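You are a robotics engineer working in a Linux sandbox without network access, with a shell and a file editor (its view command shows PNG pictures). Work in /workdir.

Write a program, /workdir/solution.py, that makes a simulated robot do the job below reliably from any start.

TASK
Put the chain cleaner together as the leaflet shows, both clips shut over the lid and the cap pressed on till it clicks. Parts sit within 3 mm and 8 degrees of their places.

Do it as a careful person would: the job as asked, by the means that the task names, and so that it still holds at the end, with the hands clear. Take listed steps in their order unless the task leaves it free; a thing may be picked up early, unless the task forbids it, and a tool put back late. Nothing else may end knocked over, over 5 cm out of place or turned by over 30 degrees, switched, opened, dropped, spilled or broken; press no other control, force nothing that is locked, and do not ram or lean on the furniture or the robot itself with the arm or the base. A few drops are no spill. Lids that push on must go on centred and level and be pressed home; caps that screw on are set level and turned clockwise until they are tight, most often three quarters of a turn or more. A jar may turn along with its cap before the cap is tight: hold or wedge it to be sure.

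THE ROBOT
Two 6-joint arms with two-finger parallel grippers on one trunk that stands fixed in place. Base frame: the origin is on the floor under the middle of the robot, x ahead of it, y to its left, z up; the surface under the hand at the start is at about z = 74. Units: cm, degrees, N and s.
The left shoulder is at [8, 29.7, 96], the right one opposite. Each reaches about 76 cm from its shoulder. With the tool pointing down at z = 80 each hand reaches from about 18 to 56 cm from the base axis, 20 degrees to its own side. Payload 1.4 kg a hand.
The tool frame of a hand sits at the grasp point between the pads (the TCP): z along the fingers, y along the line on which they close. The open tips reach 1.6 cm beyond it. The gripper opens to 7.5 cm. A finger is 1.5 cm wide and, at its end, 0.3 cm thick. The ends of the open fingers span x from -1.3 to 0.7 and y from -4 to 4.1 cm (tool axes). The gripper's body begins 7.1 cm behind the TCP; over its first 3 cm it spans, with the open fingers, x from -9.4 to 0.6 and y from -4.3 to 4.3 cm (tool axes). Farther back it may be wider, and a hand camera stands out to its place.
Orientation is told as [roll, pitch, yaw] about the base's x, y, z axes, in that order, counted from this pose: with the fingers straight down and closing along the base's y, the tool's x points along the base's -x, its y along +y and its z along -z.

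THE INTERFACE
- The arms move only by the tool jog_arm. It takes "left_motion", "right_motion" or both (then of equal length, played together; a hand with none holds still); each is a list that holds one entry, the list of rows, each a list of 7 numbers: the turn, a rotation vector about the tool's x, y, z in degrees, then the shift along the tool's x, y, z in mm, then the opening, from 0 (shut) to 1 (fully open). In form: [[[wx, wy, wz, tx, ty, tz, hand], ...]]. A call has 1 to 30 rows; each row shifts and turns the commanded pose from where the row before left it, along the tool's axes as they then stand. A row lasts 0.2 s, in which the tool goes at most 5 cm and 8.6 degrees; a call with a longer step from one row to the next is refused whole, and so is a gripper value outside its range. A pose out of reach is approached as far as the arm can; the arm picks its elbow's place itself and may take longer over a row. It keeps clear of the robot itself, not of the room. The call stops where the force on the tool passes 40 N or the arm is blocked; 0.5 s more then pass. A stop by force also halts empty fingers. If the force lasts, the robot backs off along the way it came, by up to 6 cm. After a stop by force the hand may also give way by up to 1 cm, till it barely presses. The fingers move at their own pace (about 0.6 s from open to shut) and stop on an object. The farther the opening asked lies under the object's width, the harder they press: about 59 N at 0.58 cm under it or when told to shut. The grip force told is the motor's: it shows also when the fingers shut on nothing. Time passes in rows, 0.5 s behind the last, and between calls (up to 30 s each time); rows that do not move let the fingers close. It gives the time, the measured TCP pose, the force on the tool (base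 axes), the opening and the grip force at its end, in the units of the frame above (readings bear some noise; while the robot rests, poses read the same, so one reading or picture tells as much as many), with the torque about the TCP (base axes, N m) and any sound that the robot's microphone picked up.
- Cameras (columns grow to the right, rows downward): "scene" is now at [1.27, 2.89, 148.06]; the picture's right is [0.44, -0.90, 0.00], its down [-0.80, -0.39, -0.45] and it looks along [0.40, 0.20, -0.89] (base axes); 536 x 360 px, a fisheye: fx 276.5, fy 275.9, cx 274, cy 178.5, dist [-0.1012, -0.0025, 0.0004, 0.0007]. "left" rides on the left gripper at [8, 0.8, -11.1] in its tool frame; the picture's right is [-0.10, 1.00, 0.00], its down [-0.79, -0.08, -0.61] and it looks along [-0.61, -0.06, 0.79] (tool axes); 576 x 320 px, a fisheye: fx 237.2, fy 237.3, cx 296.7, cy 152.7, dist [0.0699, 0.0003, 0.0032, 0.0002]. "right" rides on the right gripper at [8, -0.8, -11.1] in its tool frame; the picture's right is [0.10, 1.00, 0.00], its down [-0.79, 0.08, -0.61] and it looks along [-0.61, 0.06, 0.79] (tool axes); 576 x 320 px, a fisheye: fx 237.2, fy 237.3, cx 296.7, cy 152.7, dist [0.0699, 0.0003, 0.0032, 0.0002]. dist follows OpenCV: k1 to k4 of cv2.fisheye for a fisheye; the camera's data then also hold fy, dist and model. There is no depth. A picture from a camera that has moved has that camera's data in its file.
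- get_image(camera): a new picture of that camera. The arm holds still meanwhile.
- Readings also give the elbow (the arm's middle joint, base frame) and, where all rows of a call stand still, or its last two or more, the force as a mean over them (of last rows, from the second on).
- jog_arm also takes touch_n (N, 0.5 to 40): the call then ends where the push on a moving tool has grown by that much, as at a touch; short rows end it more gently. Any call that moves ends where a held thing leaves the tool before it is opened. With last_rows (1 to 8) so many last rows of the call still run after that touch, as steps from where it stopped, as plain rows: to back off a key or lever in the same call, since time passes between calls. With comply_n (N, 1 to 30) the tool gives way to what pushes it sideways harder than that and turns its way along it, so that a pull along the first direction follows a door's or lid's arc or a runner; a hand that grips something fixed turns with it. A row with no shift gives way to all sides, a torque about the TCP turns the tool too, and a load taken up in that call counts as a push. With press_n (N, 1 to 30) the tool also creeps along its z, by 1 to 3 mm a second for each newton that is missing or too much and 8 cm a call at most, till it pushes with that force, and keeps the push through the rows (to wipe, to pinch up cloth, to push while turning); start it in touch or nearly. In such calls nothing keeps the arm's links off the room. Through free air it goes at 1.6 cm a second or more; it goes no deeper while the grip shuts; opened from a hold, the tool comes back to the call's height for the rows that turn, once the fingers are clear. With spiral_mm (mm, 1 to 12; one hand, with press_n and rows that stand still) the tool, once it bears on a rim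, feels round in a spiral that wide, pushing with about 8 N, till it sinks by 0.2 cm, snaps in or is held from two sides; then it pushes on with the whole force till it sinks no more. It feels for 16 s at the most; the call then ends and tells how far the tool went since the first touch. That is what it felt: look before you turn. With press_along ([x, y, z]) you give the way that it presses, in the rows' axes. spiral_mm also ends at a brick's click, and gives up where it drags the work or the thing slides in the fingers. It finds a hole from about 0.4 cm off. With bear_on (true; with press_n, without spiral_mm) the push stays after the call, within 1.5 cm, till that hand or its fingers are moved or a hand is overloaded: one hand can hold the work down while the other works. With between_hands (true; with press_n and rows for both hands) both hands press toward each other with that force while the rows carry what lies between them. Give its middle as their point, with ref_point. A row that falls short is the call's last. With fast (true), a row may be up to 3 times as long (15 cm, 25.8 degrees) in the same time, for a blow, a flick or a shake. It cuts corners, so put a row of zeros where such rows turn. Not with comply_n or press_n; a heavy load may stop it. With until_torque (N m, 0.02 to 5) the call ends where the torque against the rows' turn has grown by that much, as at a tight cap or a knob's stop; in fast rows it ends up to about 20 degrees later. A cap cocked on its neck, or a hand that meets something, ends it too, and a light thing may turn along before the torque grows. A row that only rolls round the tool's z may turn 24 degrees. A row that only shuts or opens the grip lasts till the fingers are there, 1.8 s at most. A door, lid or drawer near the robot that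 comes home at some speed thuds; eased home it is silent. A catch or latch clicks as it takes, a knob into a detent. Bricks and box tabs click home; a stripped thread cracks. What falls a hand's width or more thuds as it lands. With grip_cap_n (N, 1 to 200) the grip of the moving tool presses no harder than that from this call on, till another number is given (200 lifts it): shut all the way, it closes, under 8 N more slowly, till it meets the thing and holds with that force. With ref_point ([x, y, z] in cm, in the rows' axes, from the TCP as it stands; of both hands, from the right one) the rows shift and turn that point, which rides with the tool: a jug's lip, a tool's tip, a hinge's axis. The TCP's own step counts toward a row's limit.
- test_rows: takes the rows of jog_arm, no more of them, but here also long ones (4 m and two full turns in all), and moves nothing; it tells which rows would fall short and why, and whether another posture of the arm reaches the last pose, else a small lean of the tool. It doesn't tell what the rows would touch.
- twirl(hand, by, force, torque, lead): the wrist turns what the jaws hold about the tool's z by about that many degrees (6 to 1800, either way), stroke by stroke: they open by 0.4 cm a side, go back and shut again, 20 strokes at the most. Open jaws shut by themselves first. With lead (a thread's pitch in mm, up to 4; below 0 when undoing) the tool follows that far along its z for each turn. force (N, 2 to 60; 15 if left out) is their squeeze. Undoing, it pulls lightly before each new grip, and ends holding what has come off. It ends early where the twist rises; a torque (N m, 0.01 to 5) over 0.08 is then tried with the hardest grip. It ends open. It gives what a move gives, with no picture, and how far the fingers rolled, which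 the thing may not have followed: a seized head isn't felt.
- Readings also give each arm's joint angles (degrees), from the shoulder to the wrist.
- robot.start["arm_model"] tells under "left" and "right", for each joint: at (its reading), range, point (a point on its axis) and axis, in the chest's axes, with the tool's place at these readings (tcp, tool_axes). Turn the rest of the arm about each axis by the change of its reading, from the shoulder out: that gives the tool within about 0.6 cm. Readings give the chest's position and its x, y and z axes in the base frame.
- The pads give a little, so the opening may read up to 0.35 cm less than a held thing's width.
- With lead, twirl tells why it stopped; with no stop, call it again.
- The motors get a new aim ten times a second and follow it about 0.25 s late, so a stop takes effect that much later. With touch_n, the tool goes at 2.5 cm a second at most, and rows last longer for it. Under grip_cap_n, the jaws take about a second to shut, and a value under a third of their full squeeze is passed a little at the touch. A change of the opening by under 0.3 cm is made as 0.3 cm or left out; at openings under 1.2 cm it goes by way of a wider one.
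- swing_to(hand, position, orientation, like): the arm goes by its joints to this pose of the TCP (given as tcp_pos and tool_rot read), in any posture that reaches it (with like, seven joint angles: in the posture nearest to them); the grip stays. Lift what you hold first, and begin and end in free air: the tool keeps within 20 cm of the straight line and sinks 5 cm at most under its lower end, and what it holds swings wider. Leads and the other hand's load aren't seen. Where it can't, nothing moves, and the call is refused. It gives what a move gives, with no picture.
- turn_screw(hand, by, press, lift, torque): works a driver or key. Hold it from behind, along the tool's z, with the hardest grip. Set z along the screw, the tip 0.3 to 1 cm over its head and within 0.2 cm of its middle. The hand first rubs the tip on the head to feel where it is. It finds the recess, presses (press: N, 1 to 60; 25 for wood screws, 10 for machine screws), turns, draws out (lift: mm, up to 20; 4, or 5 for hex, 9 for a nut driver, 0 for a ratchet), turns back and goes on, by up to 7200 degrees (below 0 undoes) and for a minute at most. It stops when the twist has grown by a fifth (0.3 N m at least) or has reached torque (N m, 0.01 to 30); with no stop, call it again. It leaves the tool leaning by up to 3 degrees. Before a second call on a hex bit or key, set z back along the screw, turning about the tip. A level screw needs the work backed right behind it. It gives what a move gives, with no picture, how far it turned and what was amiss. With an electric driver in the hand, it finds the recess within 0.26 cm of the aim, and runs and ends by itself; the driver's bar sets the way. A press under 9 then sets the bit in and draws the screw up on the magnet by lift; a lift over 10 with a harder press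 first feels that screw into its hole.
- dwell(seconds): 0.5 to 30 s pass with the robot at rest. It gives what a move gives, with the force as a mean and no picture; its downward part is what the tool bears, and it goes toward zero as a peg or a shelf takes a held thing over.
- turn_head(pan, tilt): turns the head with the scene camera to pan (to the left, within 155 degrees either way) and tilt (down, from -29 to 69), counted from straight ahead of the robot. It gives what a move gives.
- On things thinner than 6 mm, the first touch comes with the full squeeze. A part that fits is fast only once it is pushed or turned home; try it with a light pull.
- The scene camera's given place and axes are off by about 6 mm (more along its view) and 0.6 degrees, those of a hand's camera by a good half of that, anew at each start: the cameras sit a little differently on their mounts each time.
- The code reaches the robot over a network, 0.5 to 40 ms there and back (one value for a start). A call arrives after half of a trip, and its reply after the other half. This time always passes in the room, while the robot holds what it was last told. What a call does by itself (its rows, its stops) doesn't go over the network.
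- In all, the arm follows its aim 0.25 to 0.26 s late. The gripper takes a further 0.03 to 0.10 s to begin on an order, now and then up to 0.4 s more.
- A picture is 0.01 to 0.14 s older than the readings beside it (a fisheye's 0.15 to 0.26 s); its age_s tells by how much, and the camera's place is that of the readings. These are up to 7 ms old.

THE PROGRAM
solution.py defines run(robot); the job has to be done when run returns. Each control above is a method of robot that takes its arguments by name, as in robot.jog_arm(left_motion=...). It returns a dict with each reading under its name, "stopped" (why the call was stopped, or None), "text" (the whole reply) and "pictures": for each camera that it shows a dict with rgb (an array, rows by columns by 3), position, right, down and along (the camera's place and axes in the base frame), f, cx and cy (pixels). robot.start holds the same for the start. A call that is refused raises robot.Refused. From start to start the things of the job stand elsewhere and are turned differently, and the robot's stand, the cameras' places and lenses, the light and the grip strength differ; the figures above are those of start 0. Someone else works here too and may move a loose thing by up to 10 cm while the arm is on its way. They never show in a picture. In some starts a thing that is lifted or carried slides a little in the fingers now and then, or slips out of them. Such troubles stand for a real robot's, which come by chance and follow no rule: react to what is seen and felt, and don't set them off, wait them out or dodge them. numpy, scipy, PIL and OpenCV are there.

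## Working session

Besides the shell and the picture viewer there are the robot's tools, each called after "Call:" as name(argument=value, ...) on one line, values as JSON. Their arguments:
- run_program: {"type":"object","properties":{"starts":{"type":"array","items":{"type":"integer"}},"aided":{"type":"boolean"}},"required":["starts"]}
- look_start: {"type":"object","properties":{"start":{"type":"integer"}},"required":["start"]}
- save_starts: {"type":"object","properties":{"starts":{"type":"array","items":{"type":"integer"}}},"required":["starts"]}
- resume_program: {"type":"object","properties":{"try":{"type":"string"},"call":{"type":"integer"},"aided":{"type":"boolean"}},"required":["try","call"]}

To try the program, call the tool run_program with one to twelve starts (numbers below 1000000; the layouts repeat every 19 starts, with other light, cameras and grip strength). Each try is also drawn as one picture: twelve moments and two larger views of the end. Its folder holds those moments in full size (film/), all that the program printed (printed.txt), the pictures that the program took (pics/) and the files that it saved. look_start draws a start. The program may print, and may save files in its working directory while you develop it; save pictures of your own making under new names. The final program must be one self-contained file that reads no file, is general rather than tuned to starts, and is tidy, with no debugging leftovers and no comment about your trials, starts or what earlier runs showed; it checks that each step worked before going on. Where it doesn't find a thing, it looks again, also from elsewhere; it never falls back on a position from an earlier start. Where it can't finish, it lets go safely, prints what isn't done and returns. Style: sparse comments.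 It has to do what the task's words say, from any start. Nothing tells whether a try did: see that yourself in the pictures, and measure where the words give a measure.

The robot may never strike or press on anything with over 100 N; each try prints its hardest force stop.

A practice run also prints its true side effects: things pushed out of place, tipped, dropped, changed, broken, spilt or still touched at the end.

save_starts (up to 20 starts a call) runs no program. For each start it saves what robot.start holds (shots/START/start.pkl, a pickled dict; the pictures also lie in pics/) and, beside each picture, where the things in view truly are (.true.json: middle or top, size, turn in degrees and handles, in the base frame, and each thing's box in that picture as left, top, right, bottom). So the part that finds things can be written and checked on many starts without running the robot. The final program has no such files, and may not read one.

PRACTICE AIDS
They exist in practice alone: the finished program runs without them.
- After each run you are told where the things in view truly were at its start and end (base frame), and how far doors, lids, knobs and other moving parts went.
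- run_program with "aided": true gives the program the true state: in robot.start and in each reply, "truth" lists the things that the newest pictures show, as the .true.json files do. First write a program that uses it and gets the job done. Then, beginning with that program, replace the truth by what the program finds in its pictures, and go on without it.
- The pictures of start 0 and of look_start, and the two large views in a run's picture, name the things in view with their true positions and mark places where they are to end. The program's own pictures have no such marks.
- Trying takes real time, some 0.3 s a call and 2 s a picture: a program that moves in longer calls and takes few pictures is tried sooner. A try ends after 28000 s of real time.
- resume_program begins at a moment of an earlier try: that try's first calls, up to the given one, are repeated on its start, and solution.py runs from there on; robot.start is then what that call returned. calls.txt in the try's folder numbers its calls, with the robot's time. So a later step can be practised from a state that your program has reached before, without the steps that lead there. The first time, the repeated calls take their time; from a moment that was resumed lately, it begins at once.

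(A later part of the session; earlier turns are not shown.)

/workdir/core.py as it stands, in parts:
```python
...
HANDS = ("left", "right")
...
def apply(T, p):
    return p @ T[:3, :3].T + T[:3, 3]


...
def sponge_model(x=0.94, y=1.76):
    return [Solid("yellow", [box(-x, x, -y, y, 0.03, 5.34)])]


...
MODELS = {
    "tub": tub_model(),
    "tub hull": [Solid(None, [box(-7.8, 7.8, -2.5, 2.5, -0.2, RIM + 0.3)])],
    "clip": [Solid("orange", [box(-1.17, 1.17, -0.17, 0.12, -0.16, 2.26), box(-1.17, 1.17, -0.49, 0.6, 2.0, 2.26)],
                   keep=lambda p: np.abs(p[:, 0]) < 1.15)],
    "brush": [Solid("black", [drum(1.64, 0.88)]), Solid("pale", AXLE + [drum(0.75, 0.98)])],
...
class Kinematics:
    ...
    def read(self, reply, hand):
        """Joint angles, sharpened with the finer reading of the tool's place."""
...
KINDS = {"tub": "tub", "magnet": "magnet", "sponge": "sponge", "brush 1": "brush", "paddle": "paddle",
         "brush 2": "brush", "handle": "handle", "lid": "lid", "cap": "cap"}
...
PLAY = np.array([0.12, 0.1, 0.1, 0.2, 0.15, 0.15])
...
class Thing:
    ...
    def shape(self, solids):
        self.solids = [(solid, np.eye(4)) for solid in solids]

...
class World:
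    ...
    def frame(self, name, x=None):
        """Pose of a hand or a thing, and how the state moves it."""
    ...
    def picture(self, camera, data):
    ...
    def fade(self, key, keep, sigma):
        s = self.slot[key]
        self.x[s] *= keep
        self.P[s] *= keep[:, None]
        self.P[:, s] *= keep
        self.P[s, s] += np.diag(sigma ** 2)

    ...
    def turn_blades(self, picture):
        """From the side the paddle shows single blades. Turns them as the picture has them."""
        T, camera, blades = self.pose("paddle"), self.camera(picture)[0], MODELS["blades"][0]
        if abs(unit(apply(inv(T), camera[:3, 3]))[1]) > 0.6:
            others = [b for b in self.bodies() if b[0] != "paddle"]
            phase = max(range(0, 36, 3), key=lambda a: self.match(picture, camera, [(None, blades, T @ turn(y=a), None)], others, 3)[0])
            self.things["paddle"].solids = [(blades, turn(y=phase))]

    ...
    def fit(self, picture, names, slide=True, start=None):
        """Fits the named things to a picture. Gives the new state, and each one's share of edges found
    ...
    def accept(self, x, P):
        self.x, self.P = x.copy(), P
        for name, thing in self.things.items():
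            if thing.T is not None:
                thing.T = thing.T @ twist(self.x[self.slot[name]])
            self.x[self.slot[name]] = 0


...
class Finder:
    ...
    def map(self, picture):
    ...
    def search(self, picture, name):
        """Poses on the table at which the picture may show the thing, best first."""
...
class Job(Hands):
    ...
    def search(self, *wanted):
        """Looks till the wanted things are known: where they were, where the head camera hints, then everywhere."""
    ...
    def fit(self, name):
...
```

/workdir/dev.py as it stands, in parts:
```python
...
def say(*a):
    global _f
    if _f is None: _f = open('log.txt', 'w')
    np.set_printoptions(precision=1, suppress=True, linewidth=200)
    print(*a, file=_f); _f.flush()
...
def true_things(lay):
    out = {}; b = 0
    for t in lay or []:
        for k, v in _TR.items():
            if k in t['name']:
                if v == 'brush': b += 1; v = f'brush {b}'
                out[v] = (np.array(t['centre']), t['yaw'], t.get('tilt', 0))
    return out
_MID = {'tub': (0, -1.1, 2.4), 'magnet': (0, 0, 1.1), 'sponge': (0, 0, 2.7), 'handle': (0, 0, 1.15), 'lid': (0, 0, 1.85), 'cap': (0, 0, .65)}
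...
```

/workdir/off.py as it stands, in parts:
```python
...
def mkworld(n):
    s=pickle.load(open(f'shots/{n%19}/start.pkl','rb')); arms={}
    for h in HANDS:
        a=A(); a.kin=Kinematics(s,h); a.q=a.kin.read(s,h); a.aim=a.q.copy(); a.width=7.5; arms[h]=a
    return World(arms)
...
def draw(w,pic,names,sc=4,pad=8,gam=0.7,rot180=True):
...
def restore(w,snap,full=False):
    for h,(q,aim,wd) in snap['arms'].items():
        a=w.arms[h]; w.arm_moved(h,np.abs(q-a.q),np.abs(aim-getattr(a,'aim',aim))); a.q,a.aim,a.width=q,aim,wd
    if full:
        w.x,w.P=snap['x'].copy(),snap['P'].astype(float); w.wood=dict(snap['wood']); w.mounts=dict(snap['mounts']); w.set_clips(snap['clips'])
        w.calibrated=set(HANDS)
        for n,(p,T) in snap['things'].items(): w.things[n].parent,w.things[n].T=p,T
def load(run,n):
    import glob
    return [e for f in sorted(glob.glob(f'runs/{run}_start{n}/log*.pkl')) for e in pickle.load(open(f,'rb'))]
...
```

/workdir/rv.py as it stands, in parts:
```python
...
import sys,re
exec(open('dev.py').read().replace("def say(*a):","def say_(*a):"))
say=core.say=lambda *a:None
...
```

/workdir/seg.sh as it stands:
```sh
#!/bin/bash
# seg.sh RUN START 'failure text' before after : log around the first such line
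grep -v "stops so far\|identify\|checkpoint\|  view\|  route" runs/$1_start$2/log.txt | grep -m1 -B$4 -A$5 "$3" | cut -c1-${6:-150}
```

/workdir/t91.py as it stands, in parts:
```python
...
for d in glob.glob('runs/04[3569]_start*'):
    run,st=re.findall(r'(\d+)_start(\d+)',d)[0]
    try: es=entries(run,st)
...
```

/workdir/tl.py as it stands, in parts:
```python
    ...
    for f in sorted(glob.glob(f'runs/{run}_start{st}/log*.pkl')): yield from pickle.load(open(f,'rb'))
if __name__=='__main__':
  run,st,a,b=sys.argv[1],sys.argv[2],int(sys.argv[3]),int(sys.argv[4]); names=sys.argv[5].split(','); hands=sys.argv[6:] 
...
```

View /workdir/tmp/s.png

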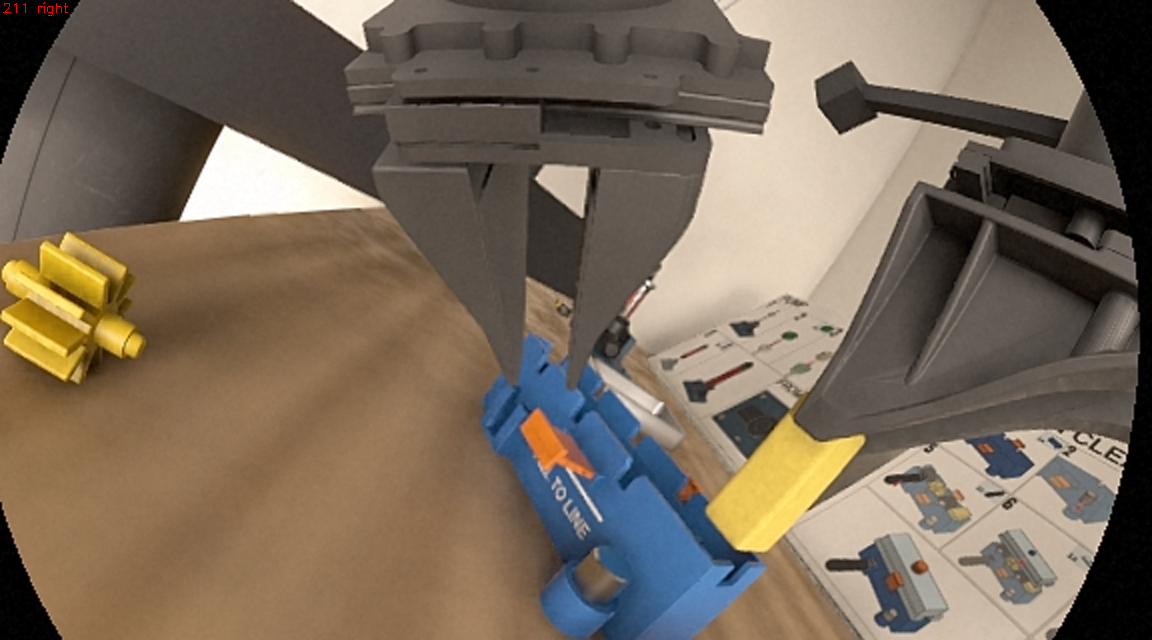

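```bash
cd /workdir && export OMP_NUM_THREADS=1 OPENBLAS_NUM_THREADS=1; python show.py 052 124 sponge,tub,+45 4 210 211; cat off.py | head -60
```

```text
import time,pickle,sys,importlib
from core import *
import core
np.set_printoptions(precision=2,suppress=True,linewidth=190)
class A: pass
def mkworld(n):
    s=pickle.load(open(f'shots/{n%19}/start.pkl','rb')); arms={}
    for h in HANDS:
        a=A(); a.kin=Kinematics(s,h); a.q=a.kin.read(s,h); a.aim=a.q.copy(); a.width=7.5; arms[h]=a
    return World(arms)
def replay(run,n,w):
    for e in pickle.load(open(f'runs/{run}_start{n}/log.pkl','rb')):
        if e[0]=='go':
            a=w.arms[e[1]]; q=a.kin.read(e[3],e[1]); u=a.kin.inverse(e[2])
            if u is None or np.abs(u-q).max()>4: u=q
            w.arm_moved(e[1],np.abs(q-a.q),np.abs(u-a.aim)); a.q,a.aim=q,u; a.width=e[3][e[1]+'_gripper_width']
        elif e[0]=='pic': yield w.picture(e[1],e[2]),e[4]
TR={'cleaner tub':'tub','round magnet':'magnet','sponge':'sponge','brush':'brush','paddle':'paddle','cleaner lid':'lid','black handle':'handle','filler':'cap'}
def truth(lay):
    out={};b=0
    for t in lay:
        for k,v in TR.items():
            if k in t['name']:
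                if v=='brush': b+=1; v=f'brush {b}'
                T=shift(*t['centre'][:2],74+REST.get(KINDS[v],0))@turn(z=t['yaw'])
                out[v]=T@shift(y=1.1) if v=='tub' else T
    return out
LAY=pickle.load(open('lay.pkl','rb'))
def draw(w,pic,names,sc=4,pad=8,gam=0.7,rot180=True):
    cam=w.camera(pic)[0]; B=w.bodies(); im=cv2.resize((255*(pic.rgb[...,::-1]/255.).clip(0,1)**gam).astype(np.uint8),None,fx=sc,fy=sc,interpolation=cv2.INTER_CUBIC); U=[]
    for k,b in enumerate(B):
        if b[0] in names and b[1].colour:
            p,o,ol=w.visible(pic,cam,B,k); uv=pic.project(apply(inv(cam)@b[2],p)); U.append(uv)
            for u,l in zip((uv+.5)*sc-.5,ol): cv2.circle(im,(int(round(u[0])),int(round(u[1]))),1 if sc>3 else 0,(0,255,0) if l else (0,200,255),-1)
    U=np.concatenate(U) if U else []
    if len(U) and pad is not None:
        a=(np.maximum(U.min(0)-pad,0).astype(int)*sc).astype(int); b=((U.max(0)+pad).astype(int)*sc).astype(int); im=im[a[1]:b[1],a[0]:b[0]]
    elif pad is not None: return im[:0]
    return cv2.rotate(im,cv2.ROTATE_180) if rot180 and pic.camera!='scene' else im
from geo import sheet

def restore(w,snap,full=False):
    for h,(q,aim,wd) in snap['arms'].items():
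        a=w.arms[h]; w.arm_moved(h,np.abs(q-a.q),np.abs(aim-getattr(a,'aim',aim))); a.q,a.aim,a.width=q,aim,wd
    if full:
        w.x,w.P=snap['x'].copy(),snap['P'].astype(float); w.wood=dict(snap['wood']); w.mounts=dict(snap['mounts']); w.set_clips(snap['clips'])
        w.calibrated=set(HANDS)
        for n,(p,T) in snap['things'].items(): w.things[n].parent,w.things[n].T=p,T
def load(run,n):
    import glob
    return [e for f in sorted(glob.glob(f'runs/{run}_start{n}/log*.pkl')) for e in pickle.load(open(f,'rb'))]
def pics(run,n,w,full=False):
    for e in load(run,n):
        if e[0]=='pic':
            restore(w,e[3],full); yield w.picture(e[1],e[2]),e[4],e[5]
def survey(n):
    return [e for e in pickle.load(open(f"runs/{'006' if n<10 else '007'}_start{n}/log.pkl",'rb')) if e[0]=='pic']
core.say=lambda *a:None
class FakeRobot:
    def __init__(s,n): s.start=pickle.load(open(f'shots/{n%19}/start.pkl','rb'))
```

View /workdir/tmp/s.png

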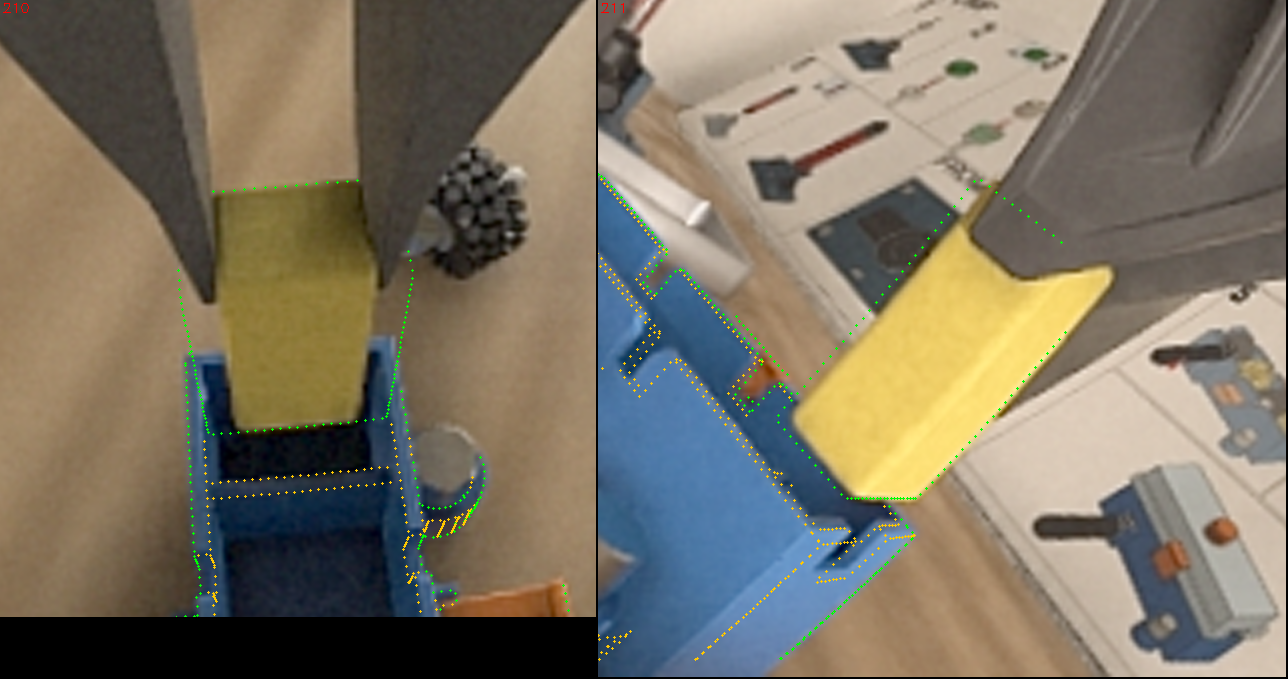

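```bash
cd /workdir && cat > t93.py <<'E'
import glob,re,numpy as np
out=[]
for f in glob.glob('runs/04[0-69]_start*/log.txt')+glob.glob('runs/052_start*/log.txt'):
    t=open(f).read()
    m=re.search(r"STEP fit \('sponge',\).*?(STEP fit \('brush 1|\Z)",t,re.S)
    if not m: continue
    s=m.group(0); w=re.findall(r"took sponge width ([\d.]+) ([\d.]+)",s)
    if not w: continue
    s=s[s.rindex("took sponge"):]
    r=re.findall(r"\] r sponge ([\d.]+) tub [\d.]+ rel.err \[ *(\S+) +(\S+) +(\S+?) *\]",s)[:4]
    if not r: continue
    r=np.array(r,float).mean(0)
    out.append((float(w[-1][0]),float(w[-1][1]),*r,s.count('MOVED sponge'),s.count('HOP'),f[5:-8]))
for o in sorted(out)[:22]+sorted(out)[22::6]: print(*[round(x,2) if isinstance(x,float) else x for x in o])
E
python t93.py; grep -n "def sponge_model" -A8 src/c_models.py
```

```text
2.16 11.0 0.87 -0.18 0.38 -0.35 1 1 049_start113
2.16 11.2 0.91 0.7 -0.6 -0.05 0 1 046_start103
2.16 11.4 0.9 0.52 0.48 0.32 1 1 042_start76
2.18 10.5 0.88 0.22 -0.88 -0.7 0 2 046_start108
2.19 10.7 0.79 0.15 0.15 -0.55 2 1 042_start62
2.21 11.0 0.9 1.08 -1.05 -0.22 0 1 049_start121
2.21 11.2 0.9 0.33 -2.33 0.02 0 1 042_start78
2.22 10.5 0.89 0.82 -1.0 -0.25 0 2 041_start69
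2.23 11.6 0.9 -0.02 0.62 -0.02 0 1 045_start100
2.24 8.2 0.78 0.48 1.0 -2.15 1 2 040_start54
2.24 9.5 0.82 -0.18 1.8 -0.42 0 1 041_start68
2.24 9.9 0.88 0.48 -0.22 -0.28 0 2 052_start115
2.24 10.4 0.91 -0.08 0.1 0.12 0 1 043_start84
2.24 11.3 0.78 0.12 0.2 -0.22 1 1 043_start81
2.25 10.3 0.91 0.13 -0.85 0.05 0 1 042_start64
2.26 9.3 0.88 0.15 -0.32 0.15 1 1 043_start80
2.26 11.1 0.83 0.22 -0.92 0.05 0 1 049_start117
2.28 9.0 0.9 0.48 -0.4 -0.2 0 1 045_start93
2.28 10.1 0.8 0.35 -0.92 0.0 0 1 045_start98
2.29 8.2 0.82 0.48 -0.7 -0.43 0 1 049_start120
2.29 8.5 0.9 -0.12 1.12 -0.43 0 1 040_start53
2.29 8.6 0.84 0.73 -0.95 -0.45 1 2 052_start120
2.29 10.1 0.92 -0.3 -0.1 -0.22 0 4 052_start127
2.31 10.6 0.9 -0.7 -0.5 0.52 0 1 040_start57
2.32 11.0 0.92 0.02 -1.45 -0.35 2 1 046_start102
2.35 7.5 0.88 -0.35 -0.9 -0.18 0 1 043_start82
2.36 8.6 0.75 0.7 0.18 -3.42 9 1 045_start92
2.37 8.5 0.91 0.45 0.43 -0.3 2 1 052_start128
2.38 8.4 0.86 0.25 -0.43 -0.32 0 1 049_start104
2.39 9.1 0.86 0.68 -0.38 -0.35 0 1 045_start101
2.4 7.9 0.92 0.12 0.15 -0.35 0 1 049_start119
2.42 7.3 0.79 0.88 -1.15 0.03 0 1 046_start104
2.44 7.5 0.9 0.0 -0.22 0.1 0 1 049_start112
2.47 8.5 0.85 0.5 1.15 -1.3 1 1 049_start118
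2.53 7.8 0.87 0.65 -0.0 -0.12 1 1 042_start75
39:def sponge_model(x=0.94, y=1.76):
40-    return [Solid("yellow", [box(-x, x, -y, y, 0.03, 5.34)])]
41-
42-
43-AXLE = [drum(0.44, 1.85), drum(0.29, 2.17)]
44-MODELS = {
45-    "tub": tub_model(),
46-    "tub hull": [Solid(None, [box(-7.8, 7.8, -2.5, 2.5, -0.2, RIM + 0.3)])],
47-    "clip": [Solid("orange", [box(-1.17, 1.17, -0.17, 0.12, -0.16, 2.26), box(-1.17, 1.17, -0.49, 0.6, 2.0, 2.26)],
```

```bash
cd /workdir && export OMP_NUM_THREADS=1 OPENBLAS_NUM_THREADS=1; sed -n 1,200p dev.py
```

```text
import pickle as _pk, time as _time, traceback as _tb
LOG = []
_f = None
def say(*a):
    global _f
    if _f is None: _f = open('log.txt', 'w')
    np.set_printoptions(precision=1, suppress=True, linewidth=200)
    print(*a, file=_f); _f.flush()
def _snap(w):
    return dict(x=w.x.copy(), P=w.P.astype(np.float32), arms={h: (a.q.copy(), a.aim.copy(), a.width) for h, a in w.arms.items()},
                things={n: (t.parent, None if t.T is None else t.T.copy()) for n, t in w.things.items()}, clips=dict(w.clips), wood=dict(w.wood), mounts=dict(w.mounts))
class Spy:
    def __init__(s, r): s.r = r; s.start = r.start; s.Refused = r.Refused; s.n = 0; s.truth = r.start.get('truth'); s.rig = None
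    def __getattr__(s, k):
        def call(**kw):
            rep = getattr(s.r, k)(**kw); s.n += 1
            if k == 'get_image':
                s.truth = rep.get('truth'); s.last = len(LOG)
                LOG.append(('pic', kw['camera'], rep['pictures'][kw['camera']], _snap(s.rig.world), s.truth, s.n))
            elif k != 'test_rows':
                extra = [l for l in rep['text'].split('\n') if not l.startswith(('left_', 'right_', 'time', 'chest', 'head')) and 'joints allow' not in l]
                if rep['stopped'] or any(extra): say('   [%d] %s' % (s.n, k), rep['stopped'], ' | '.join(extra)[:300])
                LOG.append(('go', k, {a: b for a, b in rep.items() if a not in ('pictures', 'truth', 'text')}, {h: a.aim.copy() for h, a in s.rig.arms.items()}, s.n))
            return rep
        return call
_TR = {'cleaner tub': 'tub', 'round magnet': 'magnet', 'sponge': 'sponge', 'brush': 'brush', 'paddle': 'paddle', 'cleaner lid': 'lid', 'black handle': 'handle', 'filler': 'cap'}
VERBOSE = False
def true_things(lay):
    out = {}; b = 0
    for t in lay or []:
        for k, v in _TR.items():
            if k in t['name']:
                if v == 'brush': b += 1; v = f'brush {b}'
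                out[v] = (np.array(t['centre']), t['yaw'], t.get('tilt', 0))
    return out
_MID = {'tub': (0, -1.1, 2.4), 'magnet': (0, 0, 1.1), 'sponge': (0, 0, 2.7), 'handle': (0, 0, 1.15), 'lid': (0, 0, 1.85), 'cap': (0, 0, .65)}
def report(job, hand, share):
    w = job.world; spy = job.rig.robot; tr = true_things(spy.truth); s = f'      [{spy.n}] {hand[0]}'; E = {}
    LOG[spy.last] = LOG[spy.last][:6] + (_snap(w),)
    for n, v in share.items():
        if n in HANDS or v is None: continue
        s += f' {n} {v:.2f}'; kind = KINDS[n]; T = w.pose(n); c = apply(T, np.array(_MID.get(kind, (0, 0, 0.))))
        cand = [t for k, t in tr.items() if KINDS[k] == kind]
        if cand:
            t = min(cand, key=lambda t: np.linalg.norm(t[0] - c)); p = PERIOD.get(kind, 180); E[n] = (c - t[0], wrap(yaw_of(T) - t[1], p) if p else 0, t)
    keys = list(E)
    if len(keys) >= 2 and keys[1] == 'tub' and w.things[keys[0]].parent:
        R = w.pose('tub')[:3, :3].T; t, u = E[keys[0]][2], E['tub'][2]
        s += f' rel.err {10 * R @ (E[keys[0]][0] - E["tub"][0])} {E[keys[0]][1] - E["tub"][1]:.1f}'
        place = SEATS[keys[0]].place if keys[0] != 'cap' else SEATS['lid'].place @ SEATS['cap'].place
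        s += f' true {10 * (turn(z=-u[1])[:3, :3] @ (t[0] - u[0]) + _MID["tub"] - apply(place, np.array(_MID.get(KINDS[keys[0]], (0, 0, 0.)))))} y{wrap(t[1] - u[1], 180):.0f} t{t[2]}' + (f' TUBTILT {u[2]}' if u[2] else '')
    elif keys: s += f' err {10 * E[keys[0]][0]} {E[keys[0]][1]:.1f}'
    say(s)
def save():
    chunk, k, n = [], 0, 0
    for e in LOG + [None]:
        if e is None or n == 45:
            _pk.dump(chunk, open(f'log{k:02d}.pkl', 'wb')); chunk, k, n = [], k + 1, 0
        if e: chunk.append(e); n += e[0] == 'pic'

def begin(robot):
    spy = Spy(robot); job = Job(spy); spy.rig = job.rig
    return job
CHECK = {}
def _plain(o, skip): return {k: v for k, v in vars(o).items() if k not in skip}
def checkpoint(job, label=''):
    spy = job.rig.robot
    if not hasattr(spy, 'n'): return
    CHECK[spy.n] = _pk.dumps(dict(world=_plain(job.world, ('arms', 'things', 'slot', 'found', 'latest')), things={n: _plain(t, ('solids',)) for n, t in job.things.items()},
        arms={h: _plain(a, ()) | {'kin': vars(a.kin)} for h, a in job.rig.arms.items()}, finder=_plain(job.finder, ('world', 'views')),
        job=_plain(job, ('rig', 'world', 'things', 'finder', 'planner', 'picture')), still=job.rig.still))
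    say(f'  <checkpoint {spy.n} {label}>'); _pk.dump(CHECK, open('check.pkl', 'wb'))
def revive(robot, run, n):
    c = _pk.loads(_pk.load(open(f'/workdir/runs/{run}/check.pkl', 'rb'))[n])
    if 'arm_model' not in robot.start:
        class R: pass
        first = _pk.load(open('/workdir/shots/0/start.pkl', 'rb')); real = robot; robot = R(); robot.start = first; robot.Refused = getattr(real, 'Refused', None)
    else: real = robot
    spy = Spy(robot); job = Job(spy); spy.rig = job.rig; spy.r = real; spy.n = n
    vars(job.world).update(c['world']); job.world.set_clips({}); vars(job.finder).update(c['finder']); vars(job).update(c['job']); job.rig.still = c['still']
    for k, v in c['things'].items():
        t = job.things[k]; vars(t).update(v)
        if t.parent in HANDS and t.width is None: t.width = c['arms'][t.parent]['width'] + .1

    for h, v in c['arms'].items():
        a = job.rig.arms[h]; vars(a.kin).update(v.pop('kin')); vars(a).update(v)
    return job
```

```bash
cd /workdir && export OMP_NUM_THREADS=1 OPENBLAS_NUM_THREADS=1; cat > t94.py <<'E'
from off import *
w=mkworld(124); ims=[]
for e in load('052',124):
    if e[0]=='pic' and e[5] in (137,208,211):
        restore(w,e[3],True); pic=w.picture(e[1],e[2])
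        sd=np.sqrt(np.diag(w.P))
        print(e[5])
        for k in [(a,h) for h in HANDS for a in ('arm','base','mount','lens')]:
            print('  ',k,(w.x[w.slot[k]]*(1 if k[0] in('arm','lens') else np.r_[1,1,1,57,57,57]))[:9],(sd[w.slot[k]]*(1 if k[0] in('arm','lens') else np.r_[1,1,1,57,57,57]))[:6])
        if e[5]==211:
            w.things['sponge'].shape(sponge_model(y=w.arms['left'].width/2+.02))
            x,P,s=w.fit(pic,['right','sponge','tub']); print(s)
            ims.append(draw(w,pic,['sponge','tub'],3))
            w.fade(('play','right'),np.ones(6),20*PLAY)
            for k in range(3):
                x,P,s=w.fit(pic,['right','sponge','tub'],start=x if k else None); print(s,x[w.slot['play','right']])
            w.accept(x,P)
            ims.append(draw(w,pic,['sponge','tub'],3))
H=max(i.shape[0] for i in ims)
cv2.imwrite('tmp/s.png',np.hstack([np.pad(i,((0,H-i.shape[0]),(0,2),(0,0))) for i in ims]))
E
python t94.py
```

```text
137
   ('arm', 'left') [-0.213  0.116 -0.306 -2.222 -0.636  0.923  0.018 -0.048  0.445] [0.552 0.626 0.55  0.397 0.167 0.168]
   ('base', 'left') [-0.089  0.012  0.232 -0.099 -0.229  0.002] [0.225 0.253 0.188 0.174 0.254 0.198]
   ('mount', 'left') [-0.109 -0.065 -0.289  0.347 -0.173  0.055] [0.009 0.011 0.024 0.112 0.118 0.03 ]
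   ('lens', 'left') [-0.008 -0.001 -0.358 -0.352] [0.002 0.001 0.485 0.498]
   ('arm', 'right') [0. 0. 0. 0. 0. 0. 0. 0. 0.] [2. 2. 2. 2. 2. 2.]
   ('base', 'right') [0. 0. 0. 0. 0. 0.] [0.3   0.3   0.3   0.398 0.597 0.199]
   ('mount', 'right') [-0.504 -0.185  0.029 -0.104 -0.247  0.019] [0.053 0.042 0.078 0.225 0.217 0.125]
   ('lens', 'right') [-0.    -0.     0.111 -0.03 ] [0.004 0.002 0.573 0.582]
208
   ('arm', 'left') [-0.7    0.332 -0.239 -2.482 -0.636  0.92   0.015 -0.038  0.481] [0.455 0.596 0.49  0.317 0.146 0.147]
   ('base', 'left') [-0.096 -0.088  0.34  -0.085 -0.303  0.007] [0.222 0.24  0.165 0.157 0.232 0.198]
   ('mount', 'left') [-0.107 -0.058 -0.295  0.371 -0.202  0.065] [0.008 0.009 0.022 0.101 0.111 0.027]
   ('lens', 'left') [-0.008 -0.001 -0.449 -0.334] [0.001 0.001 0.457 0.457]
   ('arm', 'right') [-2.057 -1.389  1.806  1.961  2.93   1.207 -0.047  0.06   0.08 ] [0.519 1.329 1.544 1.026 0.575 0.618]
   ('base', 'right') [-0.195 -0.112  0.06  -0.044 -0.259 -0.02 ] [0.264 0.286 0.292 0.39  0.576 0.198]
   ('mount', 'right') [-0.483 -0.161  0.001 -0.009 -0.377 -0.088] [0.017 0.02  0.059 0.149 0.145 0.06 ]
   ('lens', 'right') [0.001 0.    0.084 0.009] [0.004 0.001 0.558 0.569]
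211
   ('arm', 'left') [-1.153  0.388 -0.321 -2.436 -0.664  0.938  0.015 -0.036  0.476] [0.414 0.595 0.488 0.316 0.144 0.145]
   ('base', 'left') [-0.129 -0.28   0.334 -0.075 -0.331  0.011] [0.221 0.225 0.165 0.156 0.231 0.198]
   ('mount', 'left') [-0.107 -0.058 -0.294  0.376 -0.202  0.065] [0.008 0.009 0.022 0.101 0.11  0.027]
   ('lens', 'left') [-0.008 -0.001 -0.445 -0.357] [0.001 0.001 0.456 0.456]
   ('arm', 'right') [-2.069  0.781 -1.377  4.021  2.084  0.352 -0.085 -0.011  0.048] [0.493 1.067 0.994 0.731 0.518 0.532]
   ('base', 'right') [-0.327  0.033 -0.139 -0.354 -0.371 -0.021] [0.257 0.277 0.273 0.374 0.523 0.198]
   ('mount', 'right') [-0.481 -0.162 -0.021 -0.035 -0.38  -0.084] [0.016 0.019 0.056 0.145 0.144 0.058]
   ('lens', 'right') [0.002 0.    0.11  0.06 ] [0.004 0.001 0.556 0.567]
{'right': np.float64(0.6451612903225806), 'sponge': np.float64(0.4659090909090909), 'tub': np.float64(0.6145124716553289)}
{'right': np.float64(0.6451612903225806), 'sponge': np.float64(0.9340659340659341), 'tub': np.float64(0.8538283062645011)} [-1.227  2.415 -3.002  2.017 -4.479 -3.911]
{'right': np.float64(0.6451612903225806), 'sponge': np.float64(0.9120879120879121), 'tub': np.float64(0.8456221198156681)} [-1.213  2.43  -3.099  2.161 -4.46  -3.899]
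{'right': np.float64(0.6451612903225806), 'sponge': np.float64(0.9340659340659341), 'tub': np.float64(0.8306264501160093)} [-1.233  2.42  -2.966  1.943 -4.495 -3.907]
```

View /workdir/tmp/s.png

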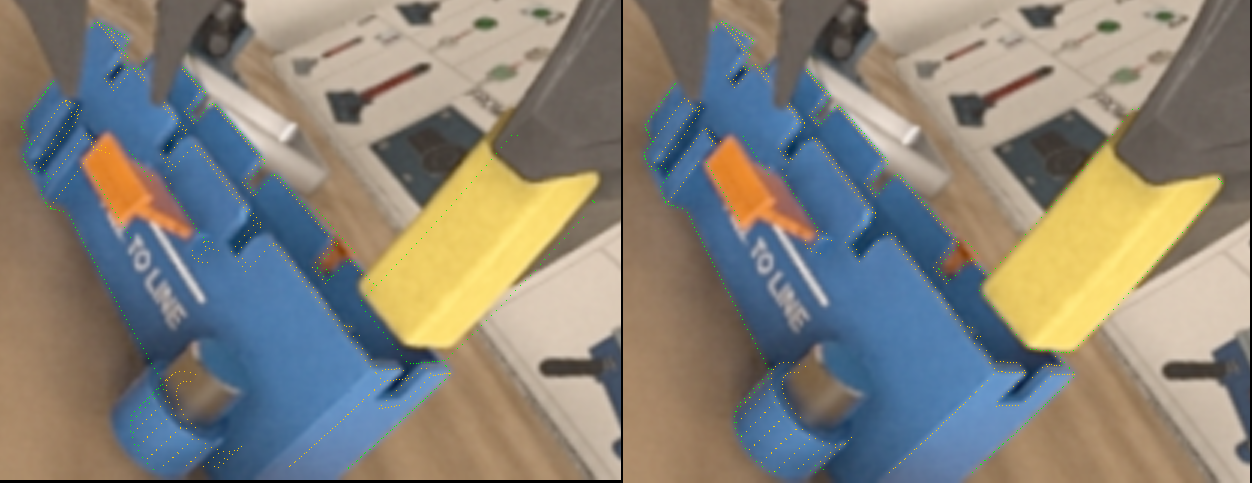

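```bash
cd /workdir && export OMP_NUM_THREADS=1 OPENBLAS_NUM_THREADS=1; cat > t95.py <<'E'
from off import *
import glob,re
exec(open('dev.py').read().replace("def say(*a):","def say_(*a):"))
from multiprocessing import Pool
def rel(w,x,name,tr):
    E=[]
    for n in (name,'tub'):
        c=apply(w.frame(n,x)[0],np.array(_MID.get(KINDS[n],(0,0,0.)))); cand=[t for k,t in tr.items() if KINDS[k]==KINDS[n]]
        if not cand: return np.nan
        E.append(c-min(cand,key=lambda t:np.linalg.norm(t[0]-c))[0])
    return 10*np.linalg.norm(E[0]-E[1])
def one(d):
    run,st=re.findall(r'(\d+)_start(\d+)',d)[0]; w=mkworld(int(st)); out=[]; last=None
    try: es=load(run,int(st))
    except Exception: return []
    for e in es:
        if e[0]=='pic' and e[1]=='right':
            held=[n for n,(p,T) in e[3]['things'].items() if p=='left']
            q=e[3]['arms']['right'][0]
            if not held or held[0]=='tub' or e[3]['things']['tub'][1] is None or last is not None and np.abs(q-last).max()<1: continue
            last=q; n=held[0]
            restore(w,e[3],True); pic=w.picture(e[1],e[2]); tr=true_things(e[4])
            w.things['sponge'].shape(sponge_model(y=w.arms['left'].width/2+.02) if n=='sponge' else MODELS['sponge'])
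            w.things['paddle'].shape(MODELS['paddle'])
            if n=='paddle': w.turn_blades(pic)
            x0,P,s0=w.fit(pic,['right',n,'tub'])
            w.fade(('arm','right'),np.ones(15),np.r_[[2.]*6,np.zeros(9)])
            x=w.fit(pic,['right',n,'tub'])[0]; x,P,s=w.fit(pic,['right',n,'tub'],False,x)
            out.append((run,st,e[5],n,s0['tub'] or 0,s['tub'] or 0,s0[n] or 0,s[n] or 0,rel(w,x0,n,tr),rel(w,x,n,tr),np.abs((x-x0)[w.slot['arm','right']][:6]).max()))
    return out
if __name__=='__main__':
    R=sum(Pool(2).map(one,sorted(glob.glob('runs/04[569]_start*')+glob.glob('runs/052_start*'))),[])
    pickle.dump(R,open('tmp/t95.pkl','wb'))
    print(len(R),'tub share pct',np.percentile([r[4] for r in R],[1,5,25,50,75]),'gain pct',np.percentile([r[5]-r[4] for r in R],[1,5,50,90,95,99]))
    for r in sorted(R,key=lambda r:r[4]-r[5])[:22]: print(*[round(float(v),2) if isinstance(v,float) else v for v in r])
    print('lowest')
    for r in sorted(R,key=lambda r:r[5])[:10]: print(*[round(float(v),2) if isinstance(v,float) else v for v in r])
E
time python t95.py
```

```text
363 tub share pct [0.524 0.688 0.767 0.816 0.876] gain pct [-0.081 -0.03   0.002  0.051  0.091  0.154]
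052 124 208 sponge 0.33 0.83 0.54 0.94 1.84 0.62 4.18
052 118 249 paddle 0.53 0.7 0.54 0.91 2.62 2.62 3.53
046 92 72 magnet 0.77 0.93 0.68 0.79 0.83 1.04 1.79
046 111 288 brush 2 0.7 0.86 0.84 0.81 0.97 1.22 1.81
052 125 144 sponge 0.49 0.64 0.69 0.75 3.18 2.0 3.38
049 121 559 cap 0.78 0.93 0.41 0.41 0.58 0.75 2.37
045 96 641 cap 0.79 0.92 0.4 0.43 1.23 0.55 2.12
049 122 502 cap 0.82 0.94 0.42 0.45 0.97 1.26 2.44
045 97 203 brush 1 0.74 0.86 0.91 0.91 2.06 2.07 1.4
045 94 186 sponge 0.78 0.89 0.79 0.72 1.09 1.15 2.13
049 122 255 brush 2 0.62 0.73 0.71 0.68 2.4 3.06 1.47
049 115 263 paddle 0.71 0.81 0.39 0.35 2.44 2.45 1.78
046 92 237 paddle 0.78 0.88 0.88 0.87 0.97 0.86 1.65
045 97 245 paddle 0.72 0.81 0.78 0.78 1.61 1.66 1.92
046 109 325 brush 2 0.52 0.62 0.88 0.88 1.65 1.86 2.23
049 112 237 brush 1 0.74 0.83 0.85 0.86 0.36 0.43 1.1
052 126 249 brush 1 0.78 0.88 0.93 0.9 0.31 0.37 1.84
049 115 221 brush 1 0.72 0.81 0.74 0.74 1.18 1.25 1.12
052 125 95 magnet 0.75 0.84 0.48 0.53 1.92 1.04 1.75
046 111 78 magnet 0.83 0.92 0.32 0.76 1.04 1.55 1.16
046 92 197 brush 1 0.72 0.8 0.84 0.82 1.87 1.75 1.73
046 109 437 handle 0.79 0.87 0.79 0.76 0.86 0.88 3.35
lowest
046 109 161 sponge 0.51 0.56 0.53 0.8 2.45 1.96 2.92
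049 115 381 handle 0.86 0.57 0.6 0.1 0.7 2.25 3.2
046 109 325 brush 2 0.52 0.62 0.88 0.88 1.65 1.86 2.23
045 98 306 brush 2 0.65 0.62 0.9 0.9 0.49 0.42 1.16
052 125 144 sponge 0.49 0.64 0.69 0.75 3.18 2.0 3.38
045 100 389 brush 2 0.68 0.65 0.87 0.86 1.01 1.03 0.28
046 91 325 brush 2 0.67 0.65 0.79 0.8 1.18 1.19 0.21
049 119 331 paddle 0.68 0.66 0.83 0.82 0.61 0.59 0.44
049 112 279 paddle 0.84 0.66 0.39 0.77 3.3 2.86 3.72
046 110 225 sponge 0.66 0.66 0.94 0.9 1.66 2.03 1.67
real	2m12.089s
user	4m1.407s
sys	0m6.573s
```

```bash
cd /workdir && grep -c "WIDE" runs/04[3569]_start*/log.txt runs/052_start*/log.txt | grep -v ":0"; echo; grep -c "ASKEW" runs/04[3569]_start*/log.txt runs/052_start*/log.txt | grep -v ":0"; echo; ./seg.sh 052 127 'magnet jams' 42 3 150; ./seg.sh 052 130 'FAILED' 6 2 220; ./seg.sh 052 129 'FAILED' 12 2 150
```

```text
runs/043_start90/log.txt:5
runs/052_start124/log.txt:4

runs/052_start120/log.txt:1
runs/052_start124/log.txt:2

      [114] l magnet 0.69 err [-7.7  5.   0. ] 0.0
      [116] l magnet 0.66 err [-7.6  4.8  0. ] 0.0
    took magnet width 1.46 41.2
      [118] l magnet 0.83 err [-7.9  4.8  0.1] 0.0
      [120] l magnet 0.90 err [-8.1  5.1 -0. ] 0.0
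      [123] l magnet 0.83 tub 0.62 rel.err [ 0.5 -1.4 -0.5] -0.2 true [-0.5 -5.3 54.5] y-27 t2
      [128] l magnet 0.83 tub 0.62 rel.err [ 0.5 -1.4 -0.4] -0.2 true [-0.5 -5.3 54.5] y-27 t2
      [129] r magnet 0.78 tub 0.92 rel.err [ 0.4 -1.9 -1.5] -0.2 true [-0.5 -5.3 54.5] y-27 t2
      [131] l magnet 0.82 tub 0.55 rel.err [ 0.4 -1.1 -2.3] -0.2 true [ 2.1 -6.5 33.5] y-27 t2
      [132] r magnet 0.53 tub 0.95 rel.err [ 0.3 -1.2 -2.4] -0.2 true [ 2.1 -6.5 33.5] y-27 t2
      [134] l magnet 0.79 tub 0.48 rel.err [-0.4 -1.6 -1.8] -0.2 true [ 3.8  0.5 17.5] y-26 t2
      [135] r magnet 0.57 tub 0.95 rel.err [-0.4 -1.7 -1.9] -0.2 true [ 3.8  0.5 17.5] y-26 t2
      [140] l magnet 0.71 tub 0.45 rel.err [ 0.4 -1.2 -1.4] -0.2 true [ 0.6  0.4 13.5] y-26 t2
      [141] r magnet 0.49 tub 0.94 rel.err [ 0.4 -1.2 -1.4] -0.2 true [ 0.6  0.4 13.5] y-26 t2
    HOP magnet 0 3 [0. 0. 0.] [-1.4  0.2  1.1] -1.7
      [146] l tub 0.46 err [-7.1  2.4 -0. ] 0.1
      [147] r magnet 0.71 tub 0.93 rel.err [-0.  -1.6 -2. ] -0.1 true [-1.   2.  10.5] y-25 t2
    IN? -1.9
    DOWN 0 0.86 2.63 [-1.4, 1.9, 1.4]
      [149] l tub 0.45 err [-7.   3.3 -0. ] 0.3
      [150] r magnet 0.58 tub 0.87 rel.err [ 0.  -1.5 -2.2] -0.2 true [-1.   2.  10.5] y-26 t1
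    DOWN 1 0.84 2.62 [1.2, -2.5, 6.3]
      [152] l tub 0.48 err [-6.8  3.1 -0. ] 0.2
      [153] r magnet 0.62 tub 0.87 rel.err [ 0.1 -1.3 -2.1] -0.2 true [-1.   2.  10.5] y-26 t1
    DOWN 2 0.84 2.62 [4.3, -4.6, 4.5]
      [155] l tub 0.45 err [-6.8  3.  -0. ] 0.2
      [156] r magnet 0.58 tub 0.87 rel.err [-0.7 -1.7 -2.3] -0.2 true [-0.1  2.3 10.5] y-26 t1
    DOWN 3 0.83 2.6 [0.5, -1.8, 5.2]
      [158] l tub 0.47 err [-6.9  2.8 -0. ] 0.2
      [159] r magnet 0.67 tub 0.90 rel.err [-0.5 -1.6 -2.1] -0.2 true [-0.1  2.3 10.5] y-26 t1
    DOWN 4 0.84 2.61 [0.6, -0.5, 4.2]
      [161] l tub 0.45 err [-6.8  3.3  0. ] 0.2
      [162] r magnet 0.52 tub 0.87 rel.err [-0.3 -1.6 -2.2] -0.2 true [-0.1  2.3 10.5] y-26 t1
    DOWN 5 0.83 2.6 [-3.2, 0.2, 3.9]
      [164] l tub 0.46 err [-6.9  3.1 -0. ] 0.2
      [165] r magnet 0.56 tub 0.87 rel.err [-0.2 -1.5 -2.2] -0.2 true [-0.1  2.3 10.5] y-26 t1
    DOWN 6 0.84 2.6 [-2.3, 1.9, 4.0]
      [167] l tub 0.47 err [-6.8  2.6  0. ] 0.2
      [168] r magnet 0.52 tub 0.89 rel.err [-0.1 -1.5 -2.2] -0.2 true [-0.1  2.3 10.5] y-26 t1
    DOWN 7 0.84 2.61 [-0.3, -0.3, 4.0]
      [170] l tub 0.47 err [-7.1  1.9  0. ] 0.0
      [171] r magnet 0.60 tub 0.90 rel.err [-0.2 -1.6 -2.2] -0.1 true [-0.1  2.3 10.5] y-26 t1
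  FAILED the magnet jams
      [179] l magnet 0.75 err [-6.8  3.2 -1.7] 0.0
    set down -0.16 0.1 0.12
      [185] l magnet 0.83 tub 0.83 handle 0.86 err [-7.4  2.6  0. ] 0.0
      [58] l magnet 0.83 tub 0.52 handle 0.91 err [-7.5 -3.3  0. ] 0.0
    took magnet width 1.44 49.9
      [60] l magnet 0.65 err [-7.6 -4.   0.1] 0.0
      [62] l magnet 0.83 err [-7.2 -4.   0. ] 0.0
      [65] l magnet 0.87 tub 0.91 rel.err [0.4 0.4 0.7] -0.4 true [ 2.1 -7.5 54.5] y24 t0
   [73] jog_arm None right hand out of reach, approached as far as the arm can: row 24 (row 24: the arm would meet the other arm; short by 1.2 cm and 1.0 degrees)
  FAILED the right arm stopped: out of reach
      [81] l magnet 0.78 err [-8.  -4.6  0.3] 0.0
    set down -0.03 0.2 0.12
      [89] l tub 0.68 err [-3.9 12.   0.2] 1.2
      [91] l tub 0.70 err [-3.7 12.1  0.2] 1.3
    took tub width 4.38 21.4
      [95] l tub 0.61 err [-3.9 14.2  0.5] 1.5
      [97] l tub 0.72 err [-2.2 11.5  1.2] 1.2
      [99] l tub 0.86 err [-5.7  9.2  0.8] 1.9
    set down 0.05 0.1 0.12
      [104] l tub 0.67 err [-4.6  8.9  0. ] 1.0
  move magnet right 0.1 [31.5  1. ] 120
      [109] r magnet 0.36 paddle 0.70 err [ 1.1 19.6 -0.2] 0.0
      [111] r magnet 0.23 paddle 0.61 err [ 1.1 19.6 -0.2] 0.0
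    LOST magnet
  FAILED the magnet is not where it was
STEP fit ('magnet',) 1
      [116] r sponge 0.83 paddle 0.75 brush 2 0.88 lid 0.97 cap 0.75 err [-4.1 17.8 -0. ] 3.7
```

```bash
cd /workdir && ./seg.sh 043 90 'WIDE' 6 22 150
```

```text
      [376] r paddle 0.41 tub 0.80 rel.err [-2.5  1.7  4.5] 0.2 true [ 5.4 -2.2 34. ] y-4 t12
      [378] l paddle 0.55 tub 0.51 rel.err [-2.9  1.4  4.6] 0.0 true [ 2.2 -2.1 11. ] y0 t9
      [379] r paddle 0.30 tub 0.82 rel.err [-2.7  1.3  4.3] -0.0 true [ 2.2 -2.1 11. ] y0 t9
      [388] l paddle 0.52 tub 0.48 rel.err [-2.5 -0.4  5.1] -0.3 true [ 0.5 -0.6  7. ] y0 t8
      MOVED tub 0.39 0.55
      [389] r paddle 0.19 tub 0.81 rel.err [-4.7 -0.3  5.1] 0.4 true [ 0.5 -0.6  7. ] y0 t8
    WIDE [2.7 0.9 0.1 0.2 0.1 0.2]
    HOP paddle 1 7 [0.1 0.  0. ] [-1.4 -1.  -0.4] 0.0
      [408] l paddle 0.58 tub 0.53 rel.err [-2.   0.1  4.6] -0.9 true [ 0.5 -1.9  8. ] y2 t9
      MOVED tub 0.52 0.55
      [409] r paddle 0.27 tub 0.87 rel.err [-5.5 -0.3  4.7] -0.2 true [ 0.5 -1.9  8. ] y2 t9
    HOP paddle 2 7 [-0.   0.1  0. ] [-1.7  0.1  0.1] 0.0
    HOP paddle 3 7 [0.2 0.1 0. ] [ 3.8  0.  -0.5] 3.9
      [430] l paddle 0.53 tub 0.55 rel.err [-2.5  0.9  3.8] -0.5 true [ 4.6 -2.7 10. ] y1 t11
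      MOVED tub 0.33 0.55
      [431] r paddle 0.17 tub 0.78 rel.err [-6.9  0.   3.9] 0.6 true [ 4.6 -2.7 10. ] y1 t11
    WIDE [4.3 6.3 0.5 0.5 0.3 0.2]
    WIDE [4.6 4.6 0.7 0.5 0.3 0.2]
      [448] l paddle 0.53 tub 0.59 rel.err [-2.   1.   3.9] -0.4 true [ 4.6 -2.7 10. ] y0 t11
      [449] r paddle 0.25 tub 0.79 rel.err [-2.   1.   3.9] -0.4 true [ 4.6 -2.7 10. ] y0 t11
    WIDE [0.7 5.5 0.5 0.4 0.3 0.3]
    WIDE [0.5 5.6 0.5 0.3 0.3 0.3]
      [467] l paddle 0.53 tub 0.62 rel.err [-2.8  0.8  4.4] -0.4 true [ 4.6 -2.7 10. ] y1 t9
      [468] r paddle 0.29 tub 0.80 rel.err [-2.5  0.8  3.7] -0.4 true [ 4.6 -2.7 10. ] y1 t9
      [470] l paddle 0.55 tub 0.64 rel.err [-2.6  0.7  3.9] -0.8 true [ 4.6 -2.7 10. ] y1 t8
      [471] r paddle 0.36 tub 0.80 rel.err [-2.5  0.7  3.6] -0.8 true [ 4.6 -2.7 10. ] y1 t8
      [480] l paddle 0.54 tub 0.65 rel.err [-2.5  0.7  3.6] -0.8 true [ 4.6 -2.7 10. ] y1 t7
      [481] r paddle 0.32 tub 0.80 rel.err [-2.4  0.7  3.5] -0.8 true [ 4.6 -2.7 10. ] y1 t7
    HOP paddle 8 7 [0.1 0.  0. ] [ 1.2 -0.6 -1.2] 3.4
```

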